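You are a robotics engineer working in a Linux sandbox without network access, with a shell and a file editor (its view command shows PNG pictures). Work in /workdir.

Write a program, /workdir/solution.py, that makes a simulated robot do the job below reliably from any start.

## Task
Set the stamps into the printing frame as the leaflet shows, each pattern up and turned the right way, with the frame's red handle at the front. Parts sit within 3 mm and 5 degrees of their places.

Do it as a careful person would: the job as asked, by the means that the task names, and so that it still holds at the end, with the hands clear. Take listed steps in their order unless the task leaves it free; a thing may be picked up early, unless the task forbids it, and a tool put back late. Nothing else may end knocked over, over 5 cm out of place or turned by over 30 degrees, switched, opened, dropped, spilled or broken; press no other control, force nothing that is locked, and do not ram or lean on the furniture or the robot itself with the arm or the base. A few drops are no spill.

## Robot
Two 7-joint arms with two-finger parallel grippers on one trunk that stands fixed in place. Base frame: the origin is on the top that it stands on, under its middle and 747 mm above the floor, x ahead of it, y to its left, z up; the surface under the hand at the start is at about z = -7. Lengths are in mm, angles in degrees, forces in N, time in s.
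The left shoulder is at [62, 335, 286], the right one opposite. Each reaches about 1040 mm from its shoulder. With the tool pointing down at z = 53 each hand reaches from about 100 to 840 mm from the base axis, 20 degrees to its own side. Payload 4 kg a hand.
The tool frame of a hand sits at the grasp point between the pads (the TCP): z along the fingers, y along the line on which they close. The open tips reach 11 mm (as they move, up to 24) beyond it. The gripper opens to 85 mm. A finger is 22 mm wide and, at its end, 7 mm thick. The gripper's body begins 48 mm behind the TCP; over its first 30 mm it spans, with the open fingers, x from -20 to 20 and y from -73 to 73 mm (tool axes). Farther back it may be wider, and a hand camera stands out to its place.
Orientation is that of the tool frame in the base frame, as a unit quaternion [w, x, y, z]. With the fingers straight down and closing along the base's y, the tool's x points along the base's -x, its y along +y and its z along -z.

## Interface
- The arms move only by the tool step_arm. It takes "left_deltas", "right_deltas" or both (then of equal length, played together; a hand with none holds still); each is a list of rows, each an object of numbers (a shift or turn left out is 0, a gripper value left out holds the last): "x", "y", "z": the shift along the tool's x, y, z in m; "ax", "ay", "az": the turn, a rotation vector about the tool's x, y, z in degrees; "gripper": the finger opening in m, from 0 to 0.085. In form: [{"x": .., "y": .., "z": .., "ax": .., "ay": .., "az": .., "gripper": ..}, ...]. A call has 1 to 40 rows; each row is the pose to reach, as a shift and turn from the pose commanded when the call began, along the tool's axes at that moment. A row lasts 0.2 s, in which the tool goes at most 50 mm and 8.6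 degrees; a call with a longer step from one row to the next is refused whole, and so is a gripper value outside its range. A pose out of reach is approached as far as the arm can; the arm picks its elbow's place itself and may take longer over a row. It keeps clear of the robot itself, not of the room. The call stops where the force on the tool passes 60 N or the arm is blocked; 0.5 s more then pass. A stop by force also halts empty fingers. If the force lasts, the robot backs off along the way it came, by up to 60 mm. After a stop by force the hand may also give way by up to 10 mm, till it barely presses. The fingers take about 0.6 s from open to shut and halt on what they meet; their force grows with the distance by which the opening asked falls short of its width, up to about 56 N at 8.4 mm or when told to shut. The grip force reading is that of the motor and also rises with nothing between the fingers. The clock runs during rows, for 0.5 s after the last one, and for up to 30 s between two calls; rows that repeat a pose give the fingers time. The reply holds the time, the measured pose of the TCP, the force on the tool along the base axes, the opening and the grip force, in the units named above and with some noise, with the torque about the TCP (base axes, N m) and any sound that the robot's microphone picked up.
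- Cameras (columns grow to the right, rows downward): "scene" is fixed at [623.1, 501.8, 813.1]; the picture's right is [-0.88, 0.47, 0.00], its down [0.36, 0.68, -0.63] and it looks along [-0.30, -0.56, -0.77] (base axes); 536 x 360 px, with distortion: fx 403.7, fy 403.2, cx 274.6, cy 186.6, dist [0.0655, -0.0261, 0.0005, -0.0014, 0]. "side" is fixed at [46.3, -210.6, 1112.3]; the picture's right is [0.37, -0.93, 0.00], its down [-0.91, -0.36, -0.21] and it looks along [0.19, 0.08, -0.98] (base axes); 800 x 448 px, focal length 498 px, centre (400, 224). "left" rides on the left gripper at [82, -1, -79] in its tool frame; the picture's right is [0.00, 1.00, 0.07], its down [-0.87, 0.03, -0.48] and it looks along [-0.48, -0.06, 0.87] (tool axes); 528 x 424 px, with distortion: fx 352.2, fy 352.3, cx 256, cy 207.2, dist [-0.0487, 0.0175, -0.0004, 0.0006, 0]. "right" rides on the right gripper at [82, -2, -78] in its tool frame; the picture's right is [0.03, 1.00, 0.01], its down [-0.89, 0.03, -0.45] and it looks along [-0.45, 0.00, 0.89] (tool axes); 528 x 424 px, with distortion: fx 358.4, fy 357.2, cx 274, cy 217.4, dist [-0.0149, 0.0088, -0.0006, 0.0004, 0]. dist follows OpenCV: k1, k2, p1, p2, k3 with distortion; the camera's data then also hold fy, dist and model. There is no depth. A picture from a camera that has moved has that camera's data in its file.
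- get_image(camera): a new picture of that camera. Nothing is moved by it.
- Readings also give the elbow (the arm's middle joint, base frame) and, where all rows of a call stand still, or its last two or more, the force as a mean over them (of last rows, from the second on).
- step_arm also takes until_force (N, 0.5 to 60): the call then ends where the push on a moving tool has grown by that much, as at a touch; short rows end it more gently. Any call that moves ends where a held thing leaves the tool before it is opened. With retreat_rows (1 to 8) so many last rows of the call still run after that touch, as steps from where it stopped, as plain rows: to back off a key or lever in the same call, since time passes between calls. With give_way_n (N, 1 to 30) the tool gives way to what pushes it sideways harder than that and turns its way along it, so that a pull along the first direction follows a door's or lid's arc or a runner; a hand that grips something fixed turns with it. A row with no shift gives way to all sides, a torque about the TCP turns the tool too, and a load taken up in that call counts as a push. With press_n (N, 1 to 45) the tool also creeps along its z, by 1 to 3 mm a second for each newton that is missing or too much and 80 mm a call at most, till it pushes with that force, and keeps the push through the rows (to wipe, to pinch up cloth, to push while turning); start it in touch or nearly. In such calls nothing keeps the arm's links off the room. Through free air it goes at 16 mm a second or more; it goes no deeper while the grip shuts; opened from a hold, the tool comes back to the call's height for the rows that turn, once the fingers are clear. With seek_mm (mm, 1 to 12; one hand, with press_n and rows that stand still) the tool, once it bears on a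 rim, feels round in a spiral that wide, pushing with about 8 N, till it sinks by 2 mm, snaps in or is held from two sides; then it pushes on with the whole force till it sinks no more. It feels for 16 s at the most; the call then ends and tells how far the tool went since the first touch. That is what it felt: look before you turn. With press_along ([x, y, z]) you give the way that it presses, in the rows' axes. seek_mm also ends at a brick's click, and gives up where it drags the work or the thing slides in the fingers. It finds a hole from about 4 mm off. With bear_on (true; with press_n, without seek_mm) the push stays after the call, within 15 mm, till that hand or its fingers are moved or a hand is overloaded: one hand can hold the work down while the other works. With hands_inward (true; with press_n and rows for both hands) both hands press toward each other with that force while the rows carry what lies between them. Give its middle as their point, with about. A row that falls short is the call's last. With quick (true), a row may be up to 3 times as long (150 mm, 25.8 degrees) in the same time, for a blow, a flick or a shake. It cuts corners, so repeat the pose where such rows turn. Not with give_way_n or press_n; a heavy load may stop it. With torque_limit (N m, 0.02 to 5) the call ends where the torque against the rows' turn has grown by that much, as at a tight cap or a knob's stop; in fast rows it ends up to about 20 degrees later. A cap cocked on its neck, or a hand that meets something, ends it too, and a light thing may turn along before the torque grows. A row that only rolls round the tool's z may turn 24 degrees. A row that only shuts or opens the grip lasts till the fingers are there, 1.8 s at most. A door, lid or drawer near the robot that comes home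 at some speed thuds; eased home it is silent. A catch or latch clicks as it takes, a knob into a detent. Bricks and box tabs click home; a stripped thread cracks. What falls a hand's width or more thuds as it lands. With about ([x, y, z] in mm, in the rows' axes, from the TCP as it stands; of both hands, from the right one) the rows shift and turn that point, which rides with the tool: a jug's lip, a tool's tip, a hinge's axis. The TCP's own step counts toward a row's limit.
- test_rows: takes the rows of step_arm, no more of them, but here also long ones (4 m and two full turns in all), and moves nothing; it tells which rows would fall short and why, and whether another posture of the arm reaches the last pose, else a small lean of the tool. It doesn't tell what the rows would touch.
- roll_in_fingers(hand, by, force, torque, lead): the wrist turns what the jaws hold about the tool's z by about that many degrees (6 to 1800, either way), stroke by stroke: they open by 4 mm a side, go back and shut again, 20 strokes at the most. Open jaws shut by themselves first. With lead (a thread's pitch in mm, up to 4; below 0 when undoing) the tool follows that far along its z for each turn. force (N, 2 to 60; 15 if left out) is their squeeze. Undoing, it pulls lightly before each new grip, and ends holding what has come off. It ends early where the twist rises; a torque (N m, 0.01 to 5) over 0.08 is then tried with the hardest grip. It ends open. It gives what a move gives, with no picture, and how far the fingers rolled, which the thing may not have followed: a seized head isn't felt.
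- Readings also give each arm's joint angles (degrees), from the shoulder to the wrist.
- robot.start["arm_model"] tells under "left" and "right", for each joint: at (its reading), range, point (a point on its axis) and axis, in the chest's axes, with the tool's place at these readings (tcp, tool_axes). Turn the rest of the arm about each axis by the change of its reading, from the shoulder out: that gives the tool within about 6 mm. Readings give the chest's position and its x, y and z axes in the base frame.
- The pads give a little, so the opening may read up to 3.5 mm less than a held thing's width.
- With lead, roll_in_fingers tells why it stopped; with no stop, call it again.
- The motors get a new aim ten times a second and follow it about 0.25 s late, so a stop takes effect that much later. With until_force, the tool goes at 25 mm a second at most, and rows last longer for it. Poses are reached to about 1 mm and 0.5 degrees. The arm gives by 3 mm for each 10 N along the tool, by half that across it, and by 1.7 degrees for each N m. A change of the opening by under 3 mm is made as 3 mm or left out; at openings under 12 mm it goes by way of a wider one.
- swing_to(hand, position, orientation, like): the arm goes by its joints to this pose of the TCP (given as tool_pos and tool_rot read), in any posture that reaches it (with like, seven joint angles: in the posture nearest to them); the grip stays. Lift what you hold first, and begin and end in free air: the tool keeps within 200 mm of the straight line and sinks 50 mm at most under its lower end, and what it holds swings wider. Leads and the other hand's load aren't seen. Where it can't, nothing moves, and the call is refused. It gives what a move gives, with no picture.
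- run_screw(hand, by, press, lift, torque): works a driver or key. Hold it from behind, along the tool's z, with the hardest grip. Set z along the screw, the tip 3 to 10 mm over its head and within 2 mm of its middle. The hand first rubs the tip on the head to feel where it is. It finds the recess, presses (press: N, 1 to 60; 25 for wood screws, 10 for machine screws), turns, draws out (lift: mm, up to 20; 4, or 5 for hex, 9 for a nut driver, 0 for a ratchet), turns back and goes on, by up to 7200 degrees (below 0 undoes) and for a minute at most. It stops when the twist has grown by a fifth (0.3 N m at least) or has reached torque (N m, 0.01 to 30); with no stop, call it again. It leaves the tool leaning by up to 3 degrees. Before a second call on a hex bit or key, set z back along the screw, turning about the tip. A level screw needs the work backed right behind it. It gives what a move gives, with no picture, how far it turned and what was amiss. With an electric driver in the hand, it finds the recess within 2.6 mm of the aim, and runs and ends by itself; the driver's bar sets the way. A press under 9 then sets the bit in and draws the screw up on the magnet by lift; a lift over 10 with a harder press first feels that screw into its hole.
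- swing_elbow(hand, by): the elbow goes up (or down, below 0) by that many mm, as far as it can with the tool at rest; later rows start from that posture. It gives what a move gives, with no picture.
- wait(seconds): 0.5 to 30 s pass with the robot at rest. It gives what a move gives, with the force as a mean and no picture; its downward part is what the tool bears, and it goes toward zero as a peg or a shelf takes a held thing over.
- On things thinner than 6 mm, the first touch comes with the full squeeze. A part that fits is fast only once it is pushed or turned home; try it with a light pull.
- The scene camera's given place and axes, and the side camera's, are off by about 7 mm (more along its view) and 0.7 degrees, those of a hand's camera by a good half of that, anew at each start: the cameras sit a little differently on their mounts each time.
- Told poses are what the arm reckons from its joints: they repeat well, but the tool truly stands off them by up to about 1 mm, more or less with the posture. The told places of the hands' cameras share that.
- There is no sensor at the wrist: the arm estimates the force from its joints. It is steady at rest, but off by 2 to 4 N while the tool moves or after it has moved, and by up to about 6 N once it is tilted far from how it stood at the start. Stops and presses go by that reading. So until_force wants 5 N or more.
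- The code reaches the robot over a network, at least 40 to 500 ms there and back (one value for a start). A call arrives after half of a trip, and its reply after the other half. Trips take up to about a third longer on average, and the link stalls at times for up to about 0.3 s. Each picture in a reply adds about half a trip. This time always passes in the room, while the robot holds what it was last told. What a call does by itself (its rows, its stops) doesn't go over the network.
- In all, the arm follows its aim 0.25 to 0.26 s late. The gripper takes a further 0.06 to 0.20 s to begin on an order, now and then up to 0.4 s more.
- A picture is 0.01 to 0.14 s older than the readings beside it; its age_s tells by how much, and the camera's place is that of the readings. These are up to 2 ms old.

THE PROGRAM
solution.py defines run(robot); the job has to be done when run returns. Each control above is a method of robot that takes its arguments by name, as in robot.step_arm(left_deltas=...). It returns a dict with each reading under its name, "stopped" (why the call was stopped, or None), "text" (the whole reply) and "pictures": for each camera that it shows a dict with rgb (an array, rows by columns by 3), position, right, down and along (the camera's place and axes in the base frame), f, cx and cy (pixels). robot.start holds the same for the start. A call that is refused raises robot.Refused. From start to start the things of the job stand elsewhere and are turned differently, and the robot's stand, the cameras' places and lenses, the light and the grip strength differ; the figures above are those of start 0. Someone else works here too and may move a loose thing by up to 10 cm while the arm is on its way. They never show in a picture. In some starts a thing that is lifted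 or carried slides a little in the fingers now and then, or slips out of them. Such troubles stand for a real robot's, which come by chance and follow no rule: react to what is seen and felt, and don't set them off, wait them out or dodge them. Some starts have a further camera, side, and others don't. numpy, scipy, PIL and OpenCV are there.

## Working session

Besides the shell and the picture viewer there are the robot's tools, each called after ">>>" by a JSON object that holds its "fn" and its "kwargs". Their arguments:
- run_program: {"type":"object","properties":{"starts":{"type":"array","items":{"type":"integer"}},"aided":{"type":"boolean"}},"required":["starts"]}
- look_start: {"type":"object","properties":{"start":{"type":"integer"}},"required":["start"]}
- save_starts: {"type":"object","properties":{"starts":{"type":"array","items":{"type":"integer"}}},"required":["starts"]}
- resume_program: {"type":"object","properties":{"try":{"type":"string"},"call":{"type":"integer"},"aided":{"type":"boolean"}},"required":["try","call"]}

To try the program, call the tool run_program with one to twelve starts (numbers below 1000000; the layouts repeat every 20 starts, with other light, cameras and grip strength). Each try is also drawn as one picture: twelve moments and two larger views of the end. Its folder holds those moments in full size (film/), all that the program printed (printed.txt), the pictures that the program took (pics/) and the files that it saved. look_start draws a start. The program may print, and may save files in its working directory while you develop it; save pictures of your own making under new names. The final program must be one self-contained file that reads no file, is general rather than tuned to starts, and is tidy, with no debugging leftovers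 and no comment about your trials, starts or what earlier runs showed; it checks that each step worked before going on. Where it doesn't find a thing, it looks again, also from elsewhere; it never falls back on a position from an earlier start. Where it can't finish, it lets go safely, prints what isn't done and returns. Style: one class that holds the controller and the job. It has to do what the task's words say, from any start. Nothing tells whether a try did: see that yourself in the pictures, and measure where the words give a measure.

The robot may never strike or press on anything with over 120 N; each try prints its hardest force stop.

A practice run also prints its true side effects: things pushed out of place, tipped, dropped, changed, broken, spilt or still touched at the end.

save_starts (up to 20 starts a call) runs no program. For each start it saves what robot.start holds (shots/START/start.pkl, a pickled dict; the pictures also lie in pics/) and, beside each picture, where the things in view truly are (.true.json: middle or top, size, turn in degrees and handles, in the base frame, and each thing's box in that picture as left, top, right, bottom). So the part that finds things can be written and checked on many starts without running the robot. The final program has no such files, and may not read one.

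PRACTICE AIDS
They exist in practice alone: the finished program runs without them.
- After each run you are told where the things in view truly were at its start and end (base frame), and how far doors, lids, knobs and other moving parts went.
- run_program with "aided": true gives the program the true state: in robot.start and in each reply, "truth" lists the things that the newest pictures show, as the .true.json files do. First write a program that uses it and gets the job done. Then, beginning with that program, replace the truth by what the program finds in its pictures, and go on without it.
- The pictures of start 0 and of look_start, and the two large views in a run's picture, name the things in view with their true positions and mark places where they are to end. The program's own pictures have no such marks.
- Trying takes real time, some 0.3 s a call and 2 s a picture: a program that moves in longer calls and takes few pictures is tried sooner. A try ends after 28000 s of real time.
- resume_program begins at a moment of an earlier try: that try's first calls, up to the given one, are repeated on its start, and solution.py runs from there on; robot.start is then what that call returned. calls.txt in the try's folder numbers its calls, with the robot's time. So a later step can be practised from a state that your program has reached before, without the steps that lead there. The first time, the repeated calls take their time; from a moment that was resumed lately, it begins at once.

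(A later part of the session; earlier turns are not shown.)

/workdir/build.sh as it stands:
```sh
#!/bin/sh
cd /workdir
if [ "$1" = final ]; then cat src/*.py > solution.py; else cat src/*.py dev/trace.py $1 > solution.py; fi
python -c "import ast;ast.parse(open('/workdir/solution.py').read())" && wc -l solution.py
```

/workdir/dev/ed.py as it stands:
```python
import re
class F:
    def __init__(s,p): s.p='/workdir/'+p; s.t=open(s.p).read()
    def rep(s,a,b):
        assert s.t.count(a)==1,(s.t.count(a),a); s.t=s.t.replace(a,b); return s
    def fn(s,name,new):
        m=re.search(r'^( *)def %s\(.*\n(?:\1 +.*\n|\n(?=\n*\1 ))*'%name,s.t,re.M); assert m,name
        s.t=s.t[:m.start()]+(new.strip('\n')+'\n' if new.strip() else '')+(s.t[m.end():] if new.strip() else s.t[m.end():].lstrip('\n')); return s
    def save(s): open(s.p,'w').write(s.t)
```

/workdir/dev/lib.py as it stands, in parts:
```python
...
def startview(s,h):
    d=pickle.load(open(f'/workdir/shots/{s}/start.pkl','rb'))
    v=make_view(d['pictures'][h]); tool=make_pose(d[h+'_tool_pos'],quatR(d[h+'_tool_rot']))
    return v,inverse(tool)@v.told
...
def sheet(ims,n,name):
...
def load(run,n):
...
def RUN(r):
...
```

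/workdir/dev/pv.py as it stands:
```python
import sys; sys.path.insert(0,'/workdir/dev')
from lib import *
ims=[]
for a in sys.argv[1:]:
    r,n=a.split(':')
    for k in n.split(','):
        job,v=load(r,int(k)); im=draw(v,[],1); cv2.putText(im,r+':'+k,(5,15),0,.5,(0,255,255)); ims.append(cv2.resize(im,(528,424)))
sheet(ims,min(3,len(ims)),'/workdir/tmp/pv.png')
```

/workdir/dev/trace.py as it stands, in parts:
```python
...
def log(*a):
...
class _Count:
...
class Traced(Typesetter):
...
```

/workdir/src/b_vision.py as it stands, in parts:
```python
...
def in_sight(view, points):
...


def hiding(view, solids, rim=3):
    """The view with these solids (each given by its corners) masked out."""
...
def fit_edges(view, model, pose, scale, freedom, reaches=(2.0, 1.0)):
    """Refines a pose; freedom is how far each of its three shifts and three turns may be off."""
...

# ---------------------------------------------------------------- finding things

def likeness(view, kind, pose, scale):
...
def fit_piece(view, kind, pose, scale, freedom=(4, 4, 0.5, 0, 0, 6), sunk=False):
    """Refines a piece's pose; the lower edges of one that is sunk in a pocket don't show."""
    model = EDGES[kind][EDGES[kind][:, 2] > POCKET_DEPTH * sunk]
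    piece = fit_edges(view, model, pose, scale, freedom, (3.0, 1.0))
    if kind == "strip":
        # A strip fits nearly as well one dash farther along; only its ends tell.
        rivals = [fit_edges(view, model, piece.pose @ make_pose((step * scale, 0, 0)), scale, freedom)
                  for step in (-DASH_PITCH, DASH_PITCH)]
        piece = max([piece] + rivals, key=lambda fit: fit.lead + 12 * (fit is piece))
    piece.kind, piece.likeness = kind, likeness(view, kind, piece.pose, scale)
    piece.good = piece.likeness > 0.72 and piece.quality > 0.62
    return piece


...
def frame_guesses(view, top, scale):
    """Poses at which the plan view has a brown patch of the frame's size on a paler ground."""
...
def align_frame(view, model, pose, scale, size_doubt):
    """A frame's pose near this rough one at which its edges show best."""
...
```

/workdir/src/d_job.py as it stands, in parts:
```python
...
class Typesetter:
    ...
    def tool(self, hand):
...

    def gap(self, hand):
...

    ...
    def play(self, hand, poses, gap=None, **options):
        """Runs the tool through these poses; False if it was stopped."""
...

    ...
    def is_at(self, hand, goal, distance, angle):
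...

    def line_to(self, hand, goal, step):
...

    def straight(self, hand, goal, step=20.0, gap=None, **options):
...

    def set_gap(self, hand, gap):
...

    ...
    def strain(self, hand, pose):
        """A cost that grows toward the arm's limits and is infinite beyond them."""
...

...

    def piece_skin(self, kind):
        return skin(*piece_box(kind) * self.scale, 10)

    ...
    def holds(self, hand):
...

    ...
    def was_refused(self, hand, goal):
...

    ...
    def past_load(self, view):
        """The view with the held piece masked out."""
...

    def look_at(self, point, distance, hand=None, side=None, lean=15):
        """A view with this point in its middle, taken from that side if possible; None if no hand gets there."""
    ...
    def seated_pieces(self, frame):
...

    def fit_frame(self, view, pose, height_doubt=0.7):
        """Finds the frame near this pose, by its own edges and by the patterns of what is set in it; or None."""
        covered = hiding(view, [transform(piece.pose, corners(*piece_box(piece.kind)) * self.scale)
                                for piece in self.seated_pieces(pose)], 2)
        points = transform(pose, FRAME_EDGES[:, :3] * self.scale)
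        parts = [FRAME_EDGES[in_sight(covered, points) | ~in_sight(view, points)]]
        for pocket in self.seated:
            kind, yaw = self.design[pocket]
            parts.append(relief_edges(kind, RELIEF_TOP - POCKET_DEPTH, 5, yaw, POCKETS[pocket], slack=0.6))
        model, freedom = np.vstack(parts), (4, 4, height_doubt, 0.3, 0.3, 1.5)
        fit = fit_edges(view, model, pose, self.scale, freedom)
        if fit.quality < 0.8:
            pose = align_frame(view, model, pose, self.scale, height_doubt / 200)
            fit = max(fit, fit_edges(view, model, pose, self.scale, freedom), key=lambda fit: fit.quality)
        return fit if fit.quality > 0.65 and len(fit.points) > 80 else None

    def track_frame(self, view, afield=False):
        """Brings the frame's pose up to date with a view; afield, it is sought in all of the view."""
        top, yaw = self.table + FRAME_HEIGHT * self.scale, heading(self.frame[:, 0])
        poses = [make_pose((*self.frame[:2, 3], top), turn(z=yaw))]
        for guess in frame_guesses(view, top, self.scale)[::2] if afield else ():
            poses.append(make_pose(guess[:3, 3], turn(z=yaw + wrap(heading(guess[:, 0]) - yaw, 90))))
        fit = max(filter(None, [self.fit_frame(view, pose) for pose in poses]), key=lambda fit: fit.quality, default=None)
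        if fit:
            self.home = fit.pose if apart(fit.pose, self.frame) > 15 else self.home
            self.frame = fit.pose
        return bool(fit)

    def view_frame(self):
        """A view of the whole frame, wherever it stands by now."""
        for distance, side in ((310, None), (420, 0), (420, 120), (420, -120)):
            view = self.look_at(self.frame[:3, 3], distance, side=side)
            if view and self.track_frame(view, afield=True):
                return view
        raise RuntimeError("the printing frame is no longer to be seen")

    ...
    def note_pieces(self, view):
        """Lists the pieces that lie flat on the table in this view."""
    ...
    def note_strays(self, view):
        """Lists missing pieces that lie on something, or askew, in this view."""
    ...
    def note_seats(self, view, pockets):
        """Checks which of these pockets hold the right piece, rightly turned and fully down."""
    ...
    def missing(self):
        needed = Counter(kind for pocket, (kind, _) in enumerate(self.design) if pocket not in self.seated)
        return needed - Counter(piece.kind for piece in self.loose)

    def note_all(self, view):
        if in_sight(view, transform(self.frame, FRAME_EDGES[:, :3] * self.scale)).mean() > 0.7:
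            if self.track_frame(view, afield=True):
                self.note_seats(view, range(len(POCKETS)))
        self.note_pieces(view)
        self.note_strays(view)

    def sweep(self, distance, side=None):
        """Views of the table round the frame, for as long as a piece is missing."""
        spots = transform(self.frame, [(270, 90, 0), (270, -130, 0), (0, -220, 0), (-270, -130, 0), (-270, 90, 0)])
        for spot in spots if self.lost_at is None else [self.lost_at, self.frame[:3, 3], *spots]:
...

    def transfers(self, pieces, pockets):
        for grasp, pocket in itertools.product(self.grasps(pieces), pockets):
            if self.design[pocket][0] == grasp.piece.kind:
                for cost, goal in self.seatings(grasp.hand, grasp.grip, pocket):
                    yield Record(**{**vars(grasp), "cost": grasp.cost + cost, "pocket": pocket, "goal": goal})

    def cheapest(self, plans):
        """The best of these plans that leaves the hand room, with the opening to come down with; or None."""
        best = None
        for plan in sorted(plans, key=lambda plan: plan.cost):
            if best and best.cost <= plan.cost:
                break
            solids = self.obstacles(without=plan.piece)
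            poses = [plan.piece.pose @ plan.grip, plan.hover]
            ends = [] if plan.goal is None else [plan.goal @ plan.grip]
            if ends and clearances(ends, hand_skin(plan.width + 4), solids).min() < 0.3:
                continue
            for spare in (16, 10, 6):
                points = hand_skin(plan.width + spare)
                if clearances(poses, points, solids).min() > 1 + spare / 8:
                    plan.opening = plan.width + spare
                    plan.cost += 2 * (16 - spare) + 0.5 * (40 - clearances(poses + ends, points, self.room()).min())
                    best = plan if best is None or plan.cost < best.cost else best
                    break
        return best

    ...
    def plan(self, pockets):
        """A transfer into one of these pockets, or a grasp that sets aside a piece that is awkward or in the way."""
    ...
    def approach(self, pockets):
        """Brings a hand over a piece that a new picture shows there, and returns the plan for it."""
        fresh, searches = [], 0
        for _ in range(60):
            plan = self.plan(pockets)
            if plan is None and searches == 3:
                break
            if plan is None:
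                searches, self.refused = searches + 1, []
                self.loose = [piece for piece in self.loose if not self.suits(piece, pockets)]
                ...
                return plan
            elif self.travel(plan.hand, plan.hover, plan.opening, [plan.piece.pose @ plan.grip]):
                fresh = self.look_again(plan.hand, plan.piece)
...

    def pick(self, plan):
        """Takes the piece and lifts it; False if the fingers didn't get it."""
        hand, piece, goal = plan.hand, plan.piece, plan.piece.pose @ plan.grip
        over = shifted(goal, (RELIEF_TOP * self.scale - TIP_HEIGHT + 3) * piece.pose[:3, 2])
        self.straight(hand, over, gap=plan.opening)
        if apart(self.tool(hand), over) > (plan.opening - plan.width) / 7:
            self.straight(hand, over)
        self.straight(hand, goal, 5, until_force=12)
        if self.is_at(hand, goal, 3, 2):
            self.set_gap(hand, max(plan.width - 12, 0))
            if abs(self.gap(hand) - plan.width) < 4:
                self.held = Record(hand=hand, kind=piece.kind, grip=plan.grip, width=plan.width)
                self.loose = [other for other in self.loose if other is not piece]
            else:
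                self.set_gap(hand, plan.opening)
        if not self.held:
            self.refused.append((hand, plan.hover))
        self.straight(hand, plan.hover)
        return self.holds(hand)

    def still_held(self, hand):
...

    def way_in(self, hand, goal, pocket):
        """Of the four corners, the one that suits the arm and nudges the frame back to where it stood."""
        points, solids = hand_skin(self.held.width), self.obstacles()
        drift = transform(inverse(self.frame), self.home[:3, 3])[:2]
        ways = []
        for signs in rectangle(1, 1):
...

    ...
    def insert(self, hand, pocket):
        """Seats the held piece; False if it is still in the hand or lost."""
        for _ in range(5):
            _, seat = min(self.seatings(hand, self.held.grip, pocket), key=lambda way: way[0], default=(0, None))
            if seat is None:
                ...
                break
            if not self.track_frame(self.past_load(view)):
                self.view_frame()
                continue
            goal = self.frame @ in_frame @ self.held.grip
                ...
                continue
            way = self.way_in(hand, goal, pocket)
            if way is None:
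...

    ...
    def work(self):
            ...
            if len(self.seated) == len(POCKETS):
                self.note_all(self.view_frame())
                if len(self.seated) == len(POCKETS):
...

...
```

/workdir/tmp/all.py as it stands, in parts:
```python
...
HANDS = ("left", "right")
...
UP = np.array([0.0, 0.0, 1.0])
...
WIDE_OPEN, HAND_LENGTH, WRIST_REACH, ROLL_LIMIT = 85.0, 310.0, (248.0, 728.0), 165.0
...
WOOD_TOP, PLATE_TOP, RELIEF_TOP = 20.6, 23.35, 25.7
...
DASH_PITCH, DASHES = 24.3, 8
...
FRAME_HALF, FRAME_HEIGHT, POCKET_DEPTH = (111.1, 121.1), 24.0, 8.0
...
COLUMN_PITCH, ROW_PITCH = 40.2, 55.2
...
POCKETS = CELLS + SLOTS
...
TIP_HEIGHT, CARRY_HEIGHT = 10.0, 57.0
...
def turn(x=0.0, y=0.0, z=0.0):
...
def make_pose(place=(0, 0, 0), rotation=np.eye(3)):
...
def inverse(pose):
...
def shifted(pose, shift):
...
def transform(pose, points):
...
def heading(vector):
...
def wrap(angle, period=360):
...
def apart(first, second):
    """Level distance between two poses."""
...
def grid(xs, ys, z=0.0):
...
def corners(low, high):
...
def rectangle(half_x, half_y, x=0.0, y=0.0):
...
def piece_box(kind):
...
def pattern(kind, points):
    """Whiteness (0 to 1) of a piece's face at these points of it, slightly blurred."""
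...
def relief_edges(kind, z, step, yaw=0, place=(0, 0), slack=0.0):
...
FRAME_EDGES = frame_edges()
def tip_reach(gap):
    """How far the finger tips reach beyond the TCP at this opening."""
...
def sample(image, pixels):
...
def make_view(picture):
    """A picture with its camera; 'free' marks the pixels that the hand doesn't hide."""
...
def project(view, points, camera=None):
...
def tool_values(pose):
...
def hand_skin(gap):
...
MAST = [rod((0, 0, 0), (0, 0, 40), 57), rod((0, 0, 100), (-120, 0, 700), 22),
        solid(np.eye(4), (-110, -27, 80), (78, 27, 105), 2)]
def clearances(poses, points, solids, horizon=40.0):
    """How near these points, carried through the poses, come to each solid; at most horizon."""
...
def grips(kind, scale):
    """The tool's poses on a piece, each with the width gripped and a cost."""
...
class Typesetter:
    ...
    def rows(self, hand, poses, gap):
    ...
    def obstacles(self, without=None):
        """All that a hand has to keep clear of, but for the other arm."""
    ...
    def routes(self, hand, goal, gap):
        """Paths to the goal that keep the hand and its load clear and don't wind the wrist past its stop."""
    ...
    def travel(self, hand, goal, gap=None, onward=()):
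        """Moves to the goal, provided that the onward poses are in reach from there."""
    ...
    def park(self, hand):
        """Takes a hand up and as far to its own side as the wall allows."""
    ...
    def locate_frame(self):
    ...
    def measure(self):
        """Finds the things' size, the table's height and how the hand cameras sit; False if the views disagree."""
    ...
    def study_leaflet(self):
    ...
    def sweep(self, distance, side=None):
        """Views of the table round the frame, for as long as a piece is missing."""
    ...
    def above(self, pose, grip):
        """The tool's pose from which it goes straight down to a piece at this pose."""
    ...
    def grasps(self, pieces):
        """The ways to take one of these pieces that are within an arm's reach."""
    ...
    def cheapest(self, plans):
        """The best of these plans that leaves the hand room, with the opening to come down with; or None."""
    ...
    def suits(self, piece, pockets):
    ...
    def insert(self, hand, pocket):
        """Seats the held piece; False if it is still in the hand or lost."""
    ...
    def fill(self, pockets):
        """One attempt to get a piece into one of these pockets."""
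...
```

View /workdir/tmp/pv.png

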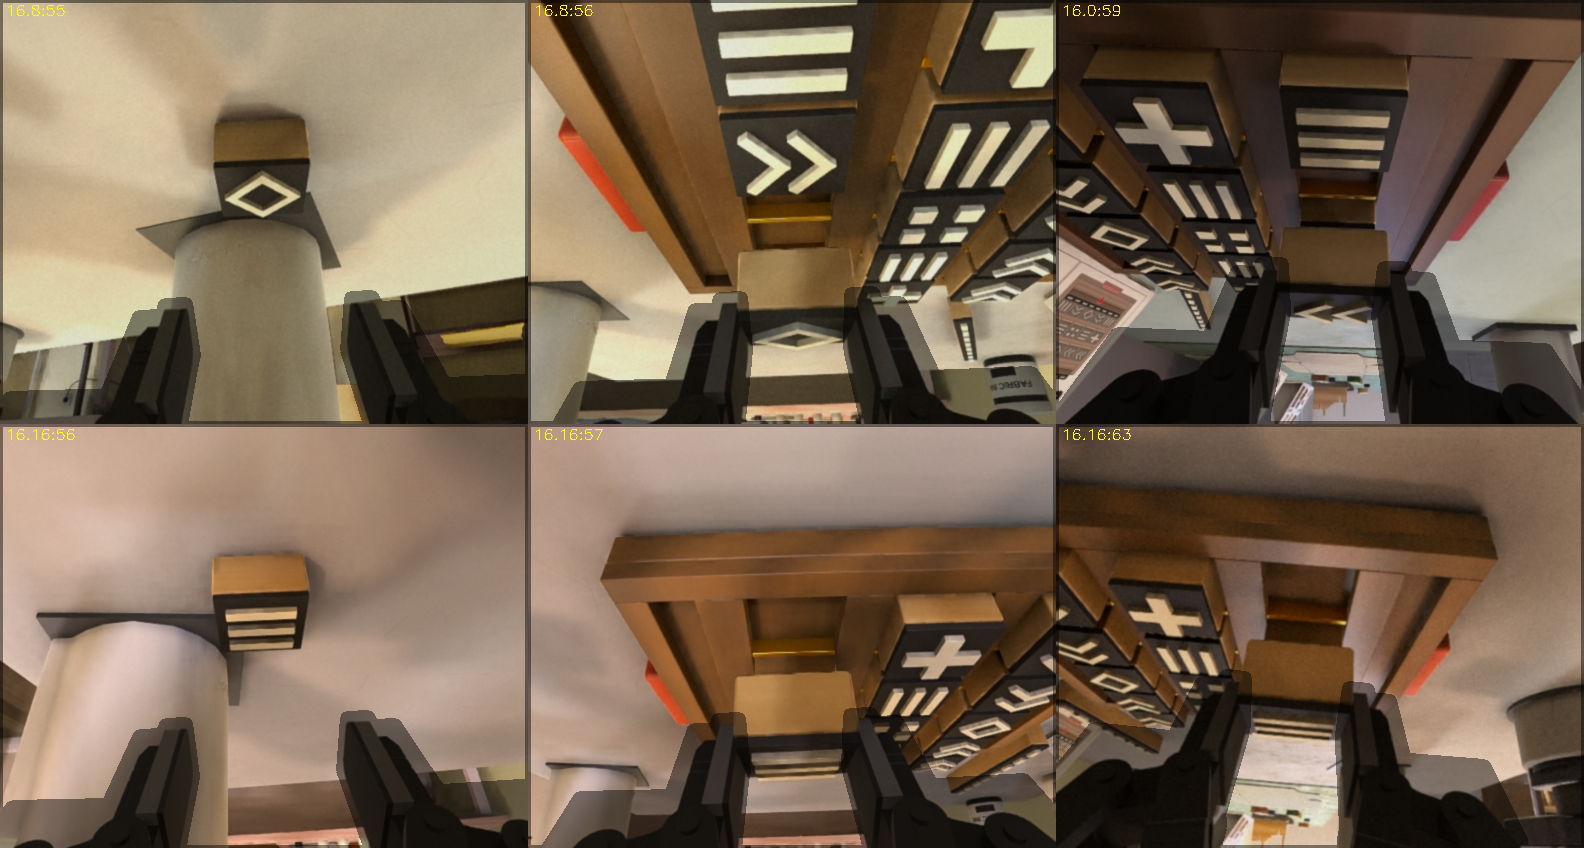

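```bash
cd /workdir && sed -n 424,436p runs/016_start8/log.txt | cut -c1-170; cat > dev/t17.py <<'E'
import sys; sys.path.insert(0,'/workdir/dev')
from lib import *
job,v=load('16.8',66)
job.loose=[]; job.refused=[]
p=Record(kind='chevron',pose=make_pose((95,12,job.table),turn(z=157)))
for g in job.grasps([p]):
    if abs(g.grip[:2,3]).max()<30:
        c=clearances([p.pose@g.grip,g.hover],hand_skin(g.width+6),job.obstacles())
        if c.min()>-12: print(g.hand,np.round(tool_values(p.pose@g.grip)),'%.0f'%np.degrees(np.arcsin(g.grip[2,0])),c.argmin(),'%.1f'%c.min(), '%.1f'%clearances([p.pose@g.grip],hand_skin(g.width+6),job.obstacles()).min())
E
python dev/t17.py | head -40; python dev/pv.py 16.8:65,66,67
```

```text
 plan chevron (95.1 12.3 -0.3 | 156.8 t0) right pocket None cost 76 spare 10 (-15.6 0.0 34.6 | 0.0 t12) 1.0s
   play #333 t=557 r 10 (109.5 6.2 91.5 | 156.8 t12) e [0.0 -1.2 -1.4 -0.1 -0.0 0.3] F [0.0, -1.0, -0.9] gap 46.1 j7 85.3   
  look 61 right #334
 plan None 0.0s
SEARCH {'chevron': 1}
   play #336 t=559 r 4 (188.8 -16.6 210.1 | 160.0 t28) e [0.1 0.0 1.2 0.1 -0.3 0.0] F [0.2, -0.2, -2.8] gap 85.1 j7 115.8   
  look 62 right #337
searched {} 3
 plan chevron (95.8 11.9 -0.1 | 156.8 t0) right pocket None cost 74 spare 10 (-15.6 0.0 34.6 | 0.0 t12) 1.0s
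   play #339 t=563 r 4 (110.1 5.8 91.5 | 156.8 t12) e [0.1 -0.4 -0.6 -0.2 0.1 0.0] F [0.9, -0.6, -1.5] gap 46.1 j7 83.3   
  look 63 right #340
 plan None 0.0s
SEARCH {'chevron': 1}
left [101.  10.  33.   0.  -0. 157.] 0 3 -9.7 -9.7
left [106.   7.  33.   0.  -0. 157.] 0 4 -6.9 -6.9
left [ 98.  11.  35.   5.  11. 157.] 12 4 -6.9 -5.3
left [104.   8.  35.   5.  11. 157.] 12 4 -2.2 0.3
left [ 93.  13.  35.   5.  11. 157.] 12 4 -11.1 -7.4
left [109.   6.  35.   5.  11. 157.] 12 4 3.2 3.9
left [101.   9.  35.   9.  22. 157.] 24 4 -6.4 6.2
left [107.   7.  35.   9.  22. 157.] 24 4 -2.3 9.9
left [ 96.  12.  35.   9.  22. 157.] 24 4 -10.2 0.7
left [112.   5.  35.   9.  22. 157.] 24 4 3.2 10.3
left [104.   8.  35.  14.  32. 157.] 35 4 -6.1 10.0
left [109.   6.  35.  14.  32. 157.] 35 4 -1.4 10.0
left [ 98.  11.  35.  14.  32. 157.] 35 4 -9.2 10.0
left [115.   4.  35.  14.  32. 157.] 35 4 4.0 10.0
left [106.   7.  33.  18.  41. 157.] 45 4 -5.9 9.8
left [111.   5.  33.  18.  41. 157.] 45 4 -1.2 9.8
left [100.  10.  33.  18.  41. 157.] 45 4 -8.9 9.8
left [117.   3.  33.  18.  41. 157.] 45 4 4.3 9.8
left [ 95.  12.  33.  18.  41. 157.] 45 4 -12.0 5.4
left [  97.   18.   33.    0.   -0. -113.] 0 4 -11.1 -11.1
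left [ 100.   23.   33.    0.   -0. -113.] 0 4 -7.8 -7.8
left [  99.   21.   35.  -11.    5. -113.] 12 4 -8.2 -3.0
left [ 101.   26.   35.  -11.    5. -113.] 12 4 -4.8 -0.7
left [ 95.  12.  33.   0.  -0. -23.] 0 4 -11.1 -11.1
left [101.  10.  33.   0.  -0. -23.] 0 4 -9.3 -9.3
left [106.   7.  33.   0.  -0. -23.] 0 4 -6.9 -6.9
left [ 98.  11.  35.   5.  11. -23.] -12 4 -6.9 -5.3
left [ 93.  13.  35.   5.  11. -23.] -12 4 -11.1 -7.4
left [104.   8.  35.   5.  11. -23.] -12 4 -2.2 0.3
left [109.   6.  35.   5.  11. -23.] -12 4 3.2 3.9
left [101.   9.  35.   9.  22. -23.] -24 4 -6.4 6.2
left [ 96.  12.  35.   9.  22. -23.] -24 4 -10.2 0.7
left [107.   7.  35.   9.  22. -23.] -24 4 -2.3 9.9
left [112.   5.  35.   9.  22. -23.] -24 4 3.2 10.3
left [104.   8.  35.  14.  32. -23.] -35 4 -6.1 4.6
left [ 98.  11.  35.  14.  32. -23.] -35 4 -9.2 4.6
left [109.   6.  35.  14.  32. -23.] -35 4 -1.4 4.6
left [115.   4.  35.  14.  32. -23.] -35 22 3.7 3.7
left [97. 18. 33.  0. -0. 67.] 0 4 -11.1 -11.1
left [100.  23.  33.   0.  -0.  67.] 0 4 -7.8 -7.8
```

View /workdir/tmp/pv.png

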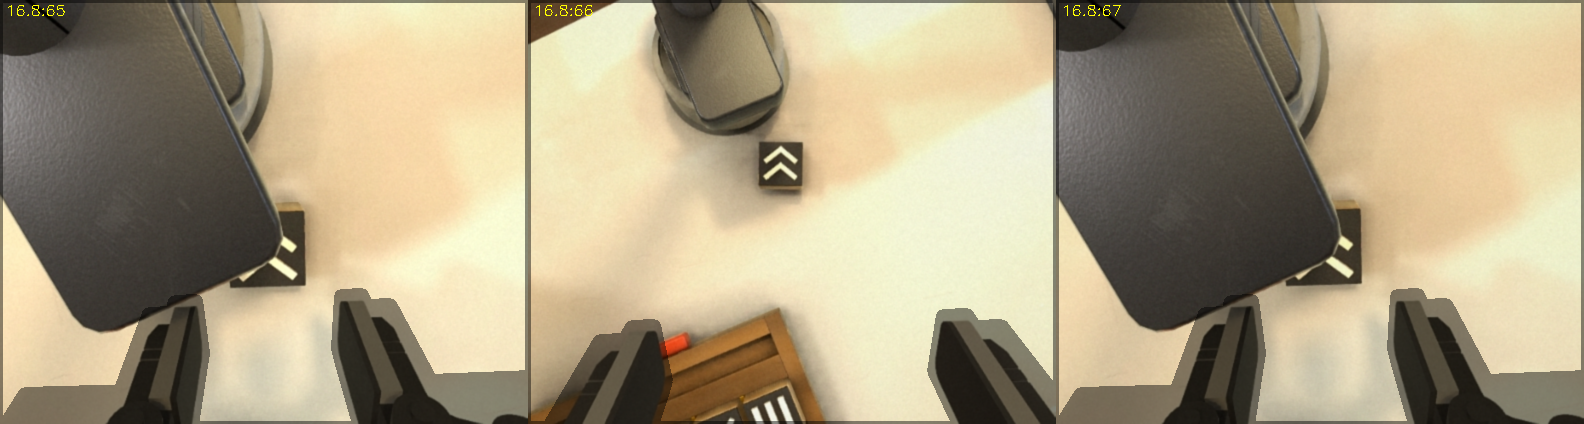

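```bash
cd /workdir && cat > dev/t18.py <<'E'
import sys; sys.path.insert(0,'/workdir/dev')
from lib import *
import os
ims=[]
for s in sorted(map(int,os.listdir('/workdir/shots')),key=lambda s:(s%20,s)):
    d=pickle.load(open(f'/workdir/shots/{s}/start.pkl','rb'))
    if 'side' not in d['pictures']: continue
    v=make_view(d['pictures']['side'])
    g=grid(np.arange(750,-750,-3.5),np.arange(700,-100,-3.5),10)[...,[1,0,2]]
    im=sample(v.rgb,project(v,g))[...,::-1].astype(np.uint8).copy(); cv2.putText(im,str(s),(3,14),0,.5,(0,255,255)); ims.append(im)
print(len(ims)); sheet(ims[:20],4,'/workdir/tmp/a.png')
E
python dev/t18.py
```

```text
30
```

View /workdir/tmp/a.png

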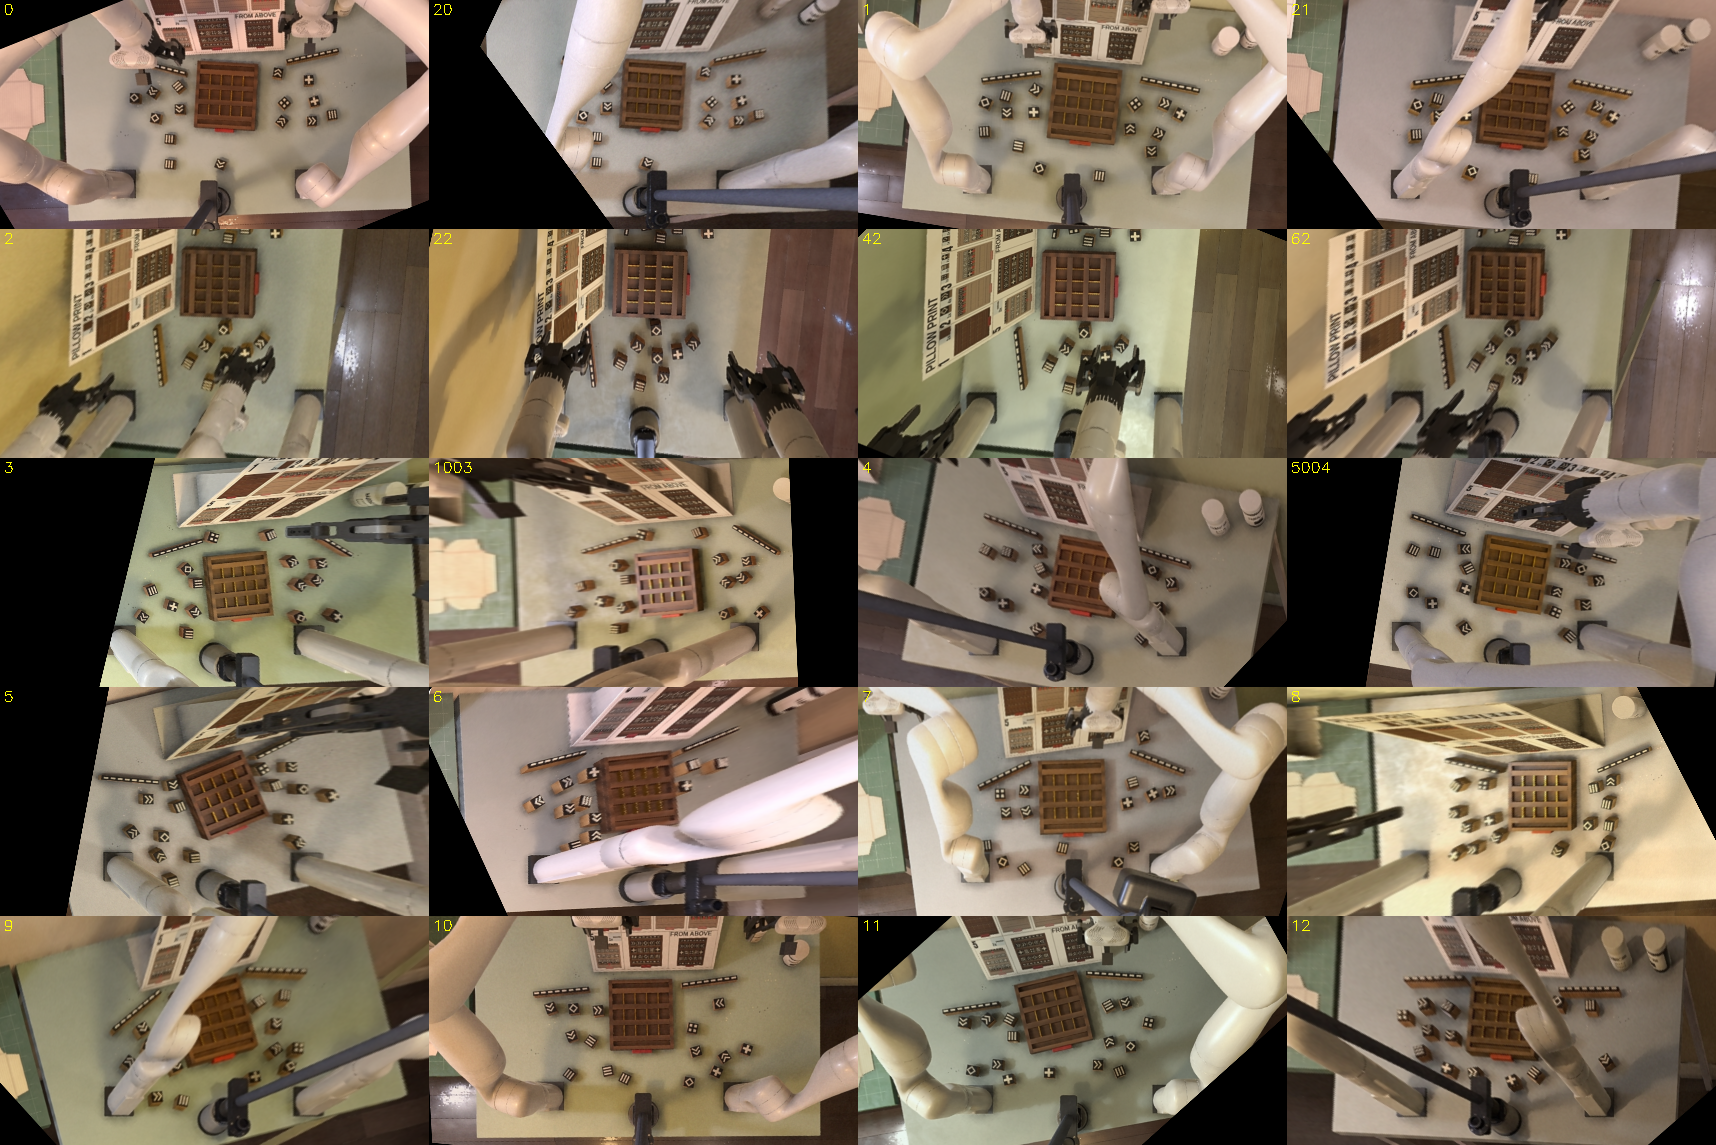

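```bash
cd /workdir/dev && python - <<'E'
from ed import *
f=F('src/d_job.py')
f.fn('fit_frame','''
    def fit_frame(self, view, pose, height_doubt=0.7):
        """Finds the frame near this pose, by its own edges and by the patterns of what is set in it; or None."""
        covered = hiding(view, [transform(piece.pose, corners(*piece_box(piece.kind)) * self.scale)
                                for piece in self.seated_pieces(pose)], 2)
        points = transform(pose, FRAME_EDGES[:, :3] * self.scale)
        parts = [FRAME_EDGES[in_sight(covered, points) | ~in_sight(view, points)]]
        for pocket in self.seated:
            kind, yaw = self.design[pocket]
            parts.append(relief_edges(kind, RELIEF_TOP - POCKET_DEPTH, 5, yaw, POCKETS[pocket], slack=0.6))
        model, freedom = np.vstack(parts), (4, 4, height_doubt, 0.3, 0.3, 1.5)
        fit = fit_edges(view, model, pose, self.scale, freedom)
        if fit.quality < 0.8:
            pose = align_frame(view, model, pose, self.scale, height_doubt / 200)
            fit = max(fit, fit_edges(view, model, pose, self.scale, freedom), key=lambda fit: fit.quality)
        fit = best_in_line(view, model, fit, self.scale, freedom, COLUMN_PITCH)
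        return fit if fit.quality > 0.65 and len(fit.points) > 80 else None
''')
f.fn('track_frame','''
    def track_frame(self, view, afield=False):
        """Brings the frame's pose up to date with a view. Only afield, with all of it in view, may it have moved far."""
        top, yaw = self.table + FRAME_HEIGHT * self.scale, heading(self.frame[:, 0])
        poses = [make_pose((*self.frame[:2, 3], top), turn(z=yaw))]
        for guess in frame_guesses(view, top, self.scale)[::2] if afield else ():
            poses.append(make_pose(guess[:3, 3], turn(z=yaw + wrap(heading(guess[:, 0]) - yaw, 90))))
        fits = filter(None, [self.fit_frame(view, pose) for pose in poses])
        fit = max(fits, key=lambda fit: fit.quality, default=None)
        moved = fit and apart(fit.pose, self.frame) > 10
        if not fit or moved and not afield:
            return False
        self.frame, self.home = fit.pose, fit.pose if moved else self.home
        return True
''')
f.fn('view_frame','''
    def survey_frame(self):
        """Looks at the whole frame, wherever it stands by now, and at what lies in it and round it."""
        for distance, side in ((310, None), (420, 0), (420, 120), (420, -120)):
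            view = self.look_at(self.frame[:3, 3], distance, side=side)
            if view and self.note_all(view):
                return
        raise RuntimeError("the printing frame is no longer to be seen")
''')
f.fn('note_all','''
    def note_all(self, view):
        """Takes in all that a view shows; True if the frame is among it."""
        framed = (in_sight(view, transform(self.frame, FRAME_EDGES[:, :3] * self.scale)).mean() > 0.6
                  and self.track_frame(view, afield=True))
        self.note_seats(view, range(len(POCKETS)) if framed else ())
        self.note_pieces(view)
        self.note_strays(view)
        return framed
''')
f.rep("self.note_all(self.view_frame())","self.survey_frame()").rep("                self.view_frame()\n","                self.survey_frame()\n")
f.rep("return needed - Counter(piece.kind for piece in self.loose)","return needed - Counter(piece.kind for piece in [*self.loose, self.held] if piece)")
f.fn('grasps','''
    def way_out(self, piece, grip):
        """The tool's poses on a piece, with the tips just over it, and drawn back to where it is carried."""
        goal = piece.pose @ grip
        up = UP - goal[2, 1] * goal[:3, 1]
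        tips = transform(goal, tip_reach(WIDE_OPEN / 2) * UP)[2] - 10 * np.hypot(*goal[:2, 2])
        over = shifted(goal, up * (transform(piece.pose, self.piece_corners(piece.kind))[:, 2].max() + 3 - tips))
        rise = max(self.table + CARRY_HEIGHT + TIP_HEIGHT - tips, 35) - (over - goal)[2, 3]
        return goal, over, shifted(over, rise * np.array([*-1.2 * goal[:2, 2], 1]))

    def grasps(self, pieces):
        """The ways to take one of these pieces that are within an arm's reach."""
        for piece in pieces:
            for grip, width, cost in grips(piece.kind, self.scale):
                if (piece.pose @ grip)[2, 2] > -0.5:
                    continue
                at, over, hover = self.way_out(piece, grip)
                for hand in self.hands:
                    extra = max(self.strain(hand, at), self.strain(hand, hover))
                    if np.isfinite(extra) and not self.was_refused(hand, hover):
                        extra += 12 * (hand in self.parked) + 0.02 * apart(hover, self.tool(hand))
                        yield Record(piece=piece, hand=hand, grip=grip, width=width, at=at, over=over, hover=hover,
                                     pocket=None, goal=None, cost=cost + extra - 15 * self.is_at(hand, hover, 15, 8))
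''')
f.rep("if self.design[pocket][0] == grasp.piece.kind:","if self.design[pocket][0] == grasp.piece.kind and grasp.grip[2, 0] > -0.3:")
f.rep('''    def transfers(self, pieces, pockets):
''','''    def transfers(self, pieces, pockets):
        """The grasps with which a piece can be seated, and in which the camera sees its pattern."""
''')
f.rep("""            poses = [plan.piece.pose @ plan.grip, plan.hover]
""","""            poses = [plan.at, plan.over, plan.hover]
            eye = (plan.hover @ self.brackets[plan.hand])[:3, 3]
            sight = np.linspace(eye, transform(plan.piece.pose, self.piece_corners(plan.piece.kind)), 20).reshape(-1, 3)
            plan.cost += 100 * (clearances(np.eye(4), sight, MAST).min() < 0)
""")
f.rep("[plan.piece.pose @ plan.grip]):","[plan.at]):")
f.rep("""    def piece_skin(""","""    def piece_corners(self, kind):
        return corners(*piece_box(kind) * self.scale)

    def piece_skin(""")
f.rep("""        covered = hiding(view, [transform(piece.pose, corners(*piece_box(piece.kind)) * self.scale)
""","""        covered = hiding(view, [transform(piece.pose, self.piece_corners(piece.kind))
""")
f.fn('pick','''
    def pick(self, plan):
        """Takes the piece and lifts it; False if the fingers didn't get it."""
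        hand, piece = plan.hand, plan.piece
        self.straight(hand, plan.over, gap=plan.opening)
        if apart(self.tool(hand), plan.over) > (plan.opening - plan.width) / 7:
            self.straight(hand, plan.over)
        self.straight(hand, plan.at, 5, until_force=12)
        if self.is_at(hand, plan.at, 3, 2):
            self.set_gap(hand, max(plan.width - 12, 0))
            if abs(self.gap(hand) - plan.width) < 4:
                self.held = Record(hand=hand, kind=piece.kind, grip=plan.grip, width=plan.width)
                self.loose = [other for other in self.loose if other is not piece]
            else:
                self.set_gap(hand, plan.opening)
        if not self.held:
            self.refused.append((hand, plan.hover))
        self.play(hand, [*self.line_to(hand, shifted(plan.over, TIP_HEIGHT * UP), 20), plan.hover])
        return self.holds(hand)
''')
f.rep("def way_in(self, hand, goal, pocket):","def way_in(self, hand, goal, pocket, attempt):")
f.rep('''        """Of the four corners, the one that suits the arm and nudges the frame back to where it stood."""''','''        """By the corner that suits the arm and nudges the frame back to where it stood; by others in later attempts."""''')
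f.rep("""        drift = transform(inverse(self.frame), self.home[:3, 3])[:2]
""","""        drift = transform(inverse(self.frame), self.home[:3, 3])[:2] + 9 * attempt * rectangle(1, 1)[attempt % 4]
""")
f.rep("""        for _ in range(5):
            _, seat""","""        for attempt in range(5):
            _, seat""").rep("self.way_in(hand, goal, pocket)","self.way_in(hand, goal, pocket, attempt)")
f.rep("""            if not self.track_frame(self.past_load(view)):""","""            if attempt == 3 or not self.track_frame(self.past_load(view)):""")
f.save()
f=F('src/b_vision.py')
f.rep('''        # A strip fits nearly as well one dash farther along; only its ends tell.
        rivals = [fit_edges(view, model, piece.pose @ make_pose((step * scale, 0, 0)), scale, freedom)
                  for step in (-DASH_PITCH, DASH_PITCH)]
        piece = max([piece] + rivals, key=lambda fit: fit.lead + 12 * (fit is piece))
''','''        piece = best_in_line(view, model, piece, scale, freedom, DASH_PITCH)
''')
f.rep('''# ---------------------------------------------------------------- finding things
''','''def best_in_line(view, model, fit, scale, freedom, pitch):
    """What repeats along its length fits nearly as well one pitch farther along; only its ends tell."""
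    rivals = [fit_edges(view, model, fit.pose @ make_pose((step * scale, 0, 0)), scale, freedom)
              for step in (-pitch, pitch)]
    return max([fit] + rivals, key=lambda rival: rival.lead + 12 * (rival is fit))


# ---------------------------------------------------------------- finding things
''').save()
E
cat > t19.py <<'E'
import sys; sys.path.insert(0,'/workdir/dev')
import lib
from lib import *
from multiprocessing import Pool
rec=[]
def bil(view, model, fit, scale, freedom, pitch):
    rv=[fit_edges(view, model, fit.pose @ make_pose((step * scale, 0, 0)), scale, freedom) for step in (-pitch, pitch)]
    rec.append((fit,rv)); return fit
lib.best_in_line=bil
def one(r):
    out=[]
    L=open(f'/workdir/runs/{RUN(r)}/log.txt').read().split('\n')
    for i,l in enumerate(L):
        if l.startswith('  look') and i>60 and any('frame q' in x for x in L[i+1:i+3]):
            n=int(l.split()[1]); job,v=load(r,n); rec.clear()
            job.fit_frame(job.past_load(v),job.frame); f,rv=rec[0]
            out.append((f.lead-max(x.lead for x in rv),round(f.quality-max(x.quality for x in rv),2),f.lead,r,n))
    return out
if __name__=='__main__':
    o=sum(Pool(4).map(one,['16.0','16.13','16.14','16.15','16.17','16.19','16.21','12.2']),[])
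    print(len(o)); print(*sorted(o)[:12],sep='\n'); print(*sorted(o,key=lambda x:x[1])[:12],sep='\n')
    for n in (18,19,20,22,23,25,26):
        job,v=load('16.12',n); rec.clear(); job.fit_frame(job.past_load(v),job.frame); f,rv=rec[0]; print(n,[(x.lead,round(x.quality,2)) for x in [f]+rv])
E
nproc; time python t19.py | sed 's/np.[a-z0-9]*//g'
```

```text
2
281
((44), (0.02), (285), '16.13', 15)
((57), (0.02), (366), '16.19', 16)
((63), (0.06), (393), '16.0', 16)
((66), (0.13), (258), '16.21', 15)
((73), (0.02), (447), '16.0', 22)
((78), (0.13), (297), '16.15', 15)
((84), (0.06), (401), '16.0', 17)
((87), (0.12), (363), '16.15', 31)
((94), (0.04), (436), '16.0', 23)
((96), (0.21), (100), '12.2', 50)
((97), (0.15), (166), '16.14', 52)
((97), (0.18), (225), '16.13', 21)
((73), (0.02), (447), '16.0', 22)
((44), (0.02), (285), '16.13', 15)
((57), (0.02), (366), '16.19', 16)
((94), (0.04), (436), '16.0', 23)
((100), (0.05), (374), '16.19', 17)
((63), (0.06), (393), '16.0', 16)
((84), (0.06), (401), '16.0', 17)
((107), (0.06), (425), '16.15', 18)
((102), (0.06), (378), '16.15', 19)
((100), (0.07), (326), '16.13', 16)
((111), (0.07), (207), '16.17', 16)
((119), (0.09), (380), '16.21', 25)
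18 [((274), (0.91)), ((160), (0.8)), ((317), (0.93))]
19 [((307), (0.96)), ((250), (0.91)), ((336), (0.95))]
20 [((253), (0.81)), ((212), (0.82)), ((333), (0.86))]
22 [((192), (0.77)), ((189), (0.79)), ((354), (0.92))]
23 [((176), (0.71)), ((113), (0.66)), ((282), (0.8))]
25 [((189), (0.87)), ((24), (0.56)), ((202), (0.83))]
26 [((161), (0.78)), ((28), (0.57)), ((264), (0.85))]
real	0m6.414s
user	0m12.152s
sys	0m0.351s
```

```bash
cd /workdir && cat > dev/x_drop.py <<'E'
def run(robot):
    j = Traced(_Count(robot)); rng = np.random.default_rng(int(abs(robot.start['left_tool_pos'][0]) * 10))
    j.locate_frame(); j.measure(); j.study_leaflet()
    for view in j.sweep(340): j.note_pieces(view)
    for _ in range(rng.integers(1, 6)): j.fill(set(range(15)) - j.seated)
    for _ in range(12):
        todo = {15, 16} if any(p.kind == 'strip' for p in j.loose) else set(range(15))
        plan = j.cheapest(j.transfers([p for p in j.loose if j.suits(p, todo)], todo - j.seated))
        if not plan: break
        if not j.travel(plan.hand, plan.hover, plan.opening, [plan.at]): continue
        if not j.pick(plan):
            j.loose = [p for p in j.loose if p is not plan.piece]; continue
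        path = next(j.routes(plan.hand, j.above(plan.goal, plan.grip), None), None)
        if path is not None:
            near = [i for i, p in enumerate(path) if (np.abs(transform(inverse(j.frame), p[:3, 3])[:2]) - FRAME_HALF).max() < (90 if plan.piece.kind == 'strip' else 45)]
            k = max(0, rng.choice(near) - 1); rows = j.rows(plan.hand, path[:k + 4][:40], None)
            for r in rows[plan.hand + '_deltas'][k:]: r['gripper'] = (plan.width + 8) / 1000
            j.readings = j.robot.step_arm(**rows)
        j.set_gap(plan.hand, 50); j.held = None
    log('VIEWS')
    for side in (0, 120, -120):
        for x in (-70, 70): j.look_at(transform(j.frame, [x, 0, 0]), 280, side=side, lean=0)
    for h in HANDS: j.park(h)
    T = j.robot.get_image(camera='scene')['truth']
    print([(t['name'][:2], t.get('tilt')) for t in (T['things'] if isinstance(T, dict) else T) if t.get('tilt')])
E
./build.sh dev/x_drop.py
```

```text
1627 solution.py
```

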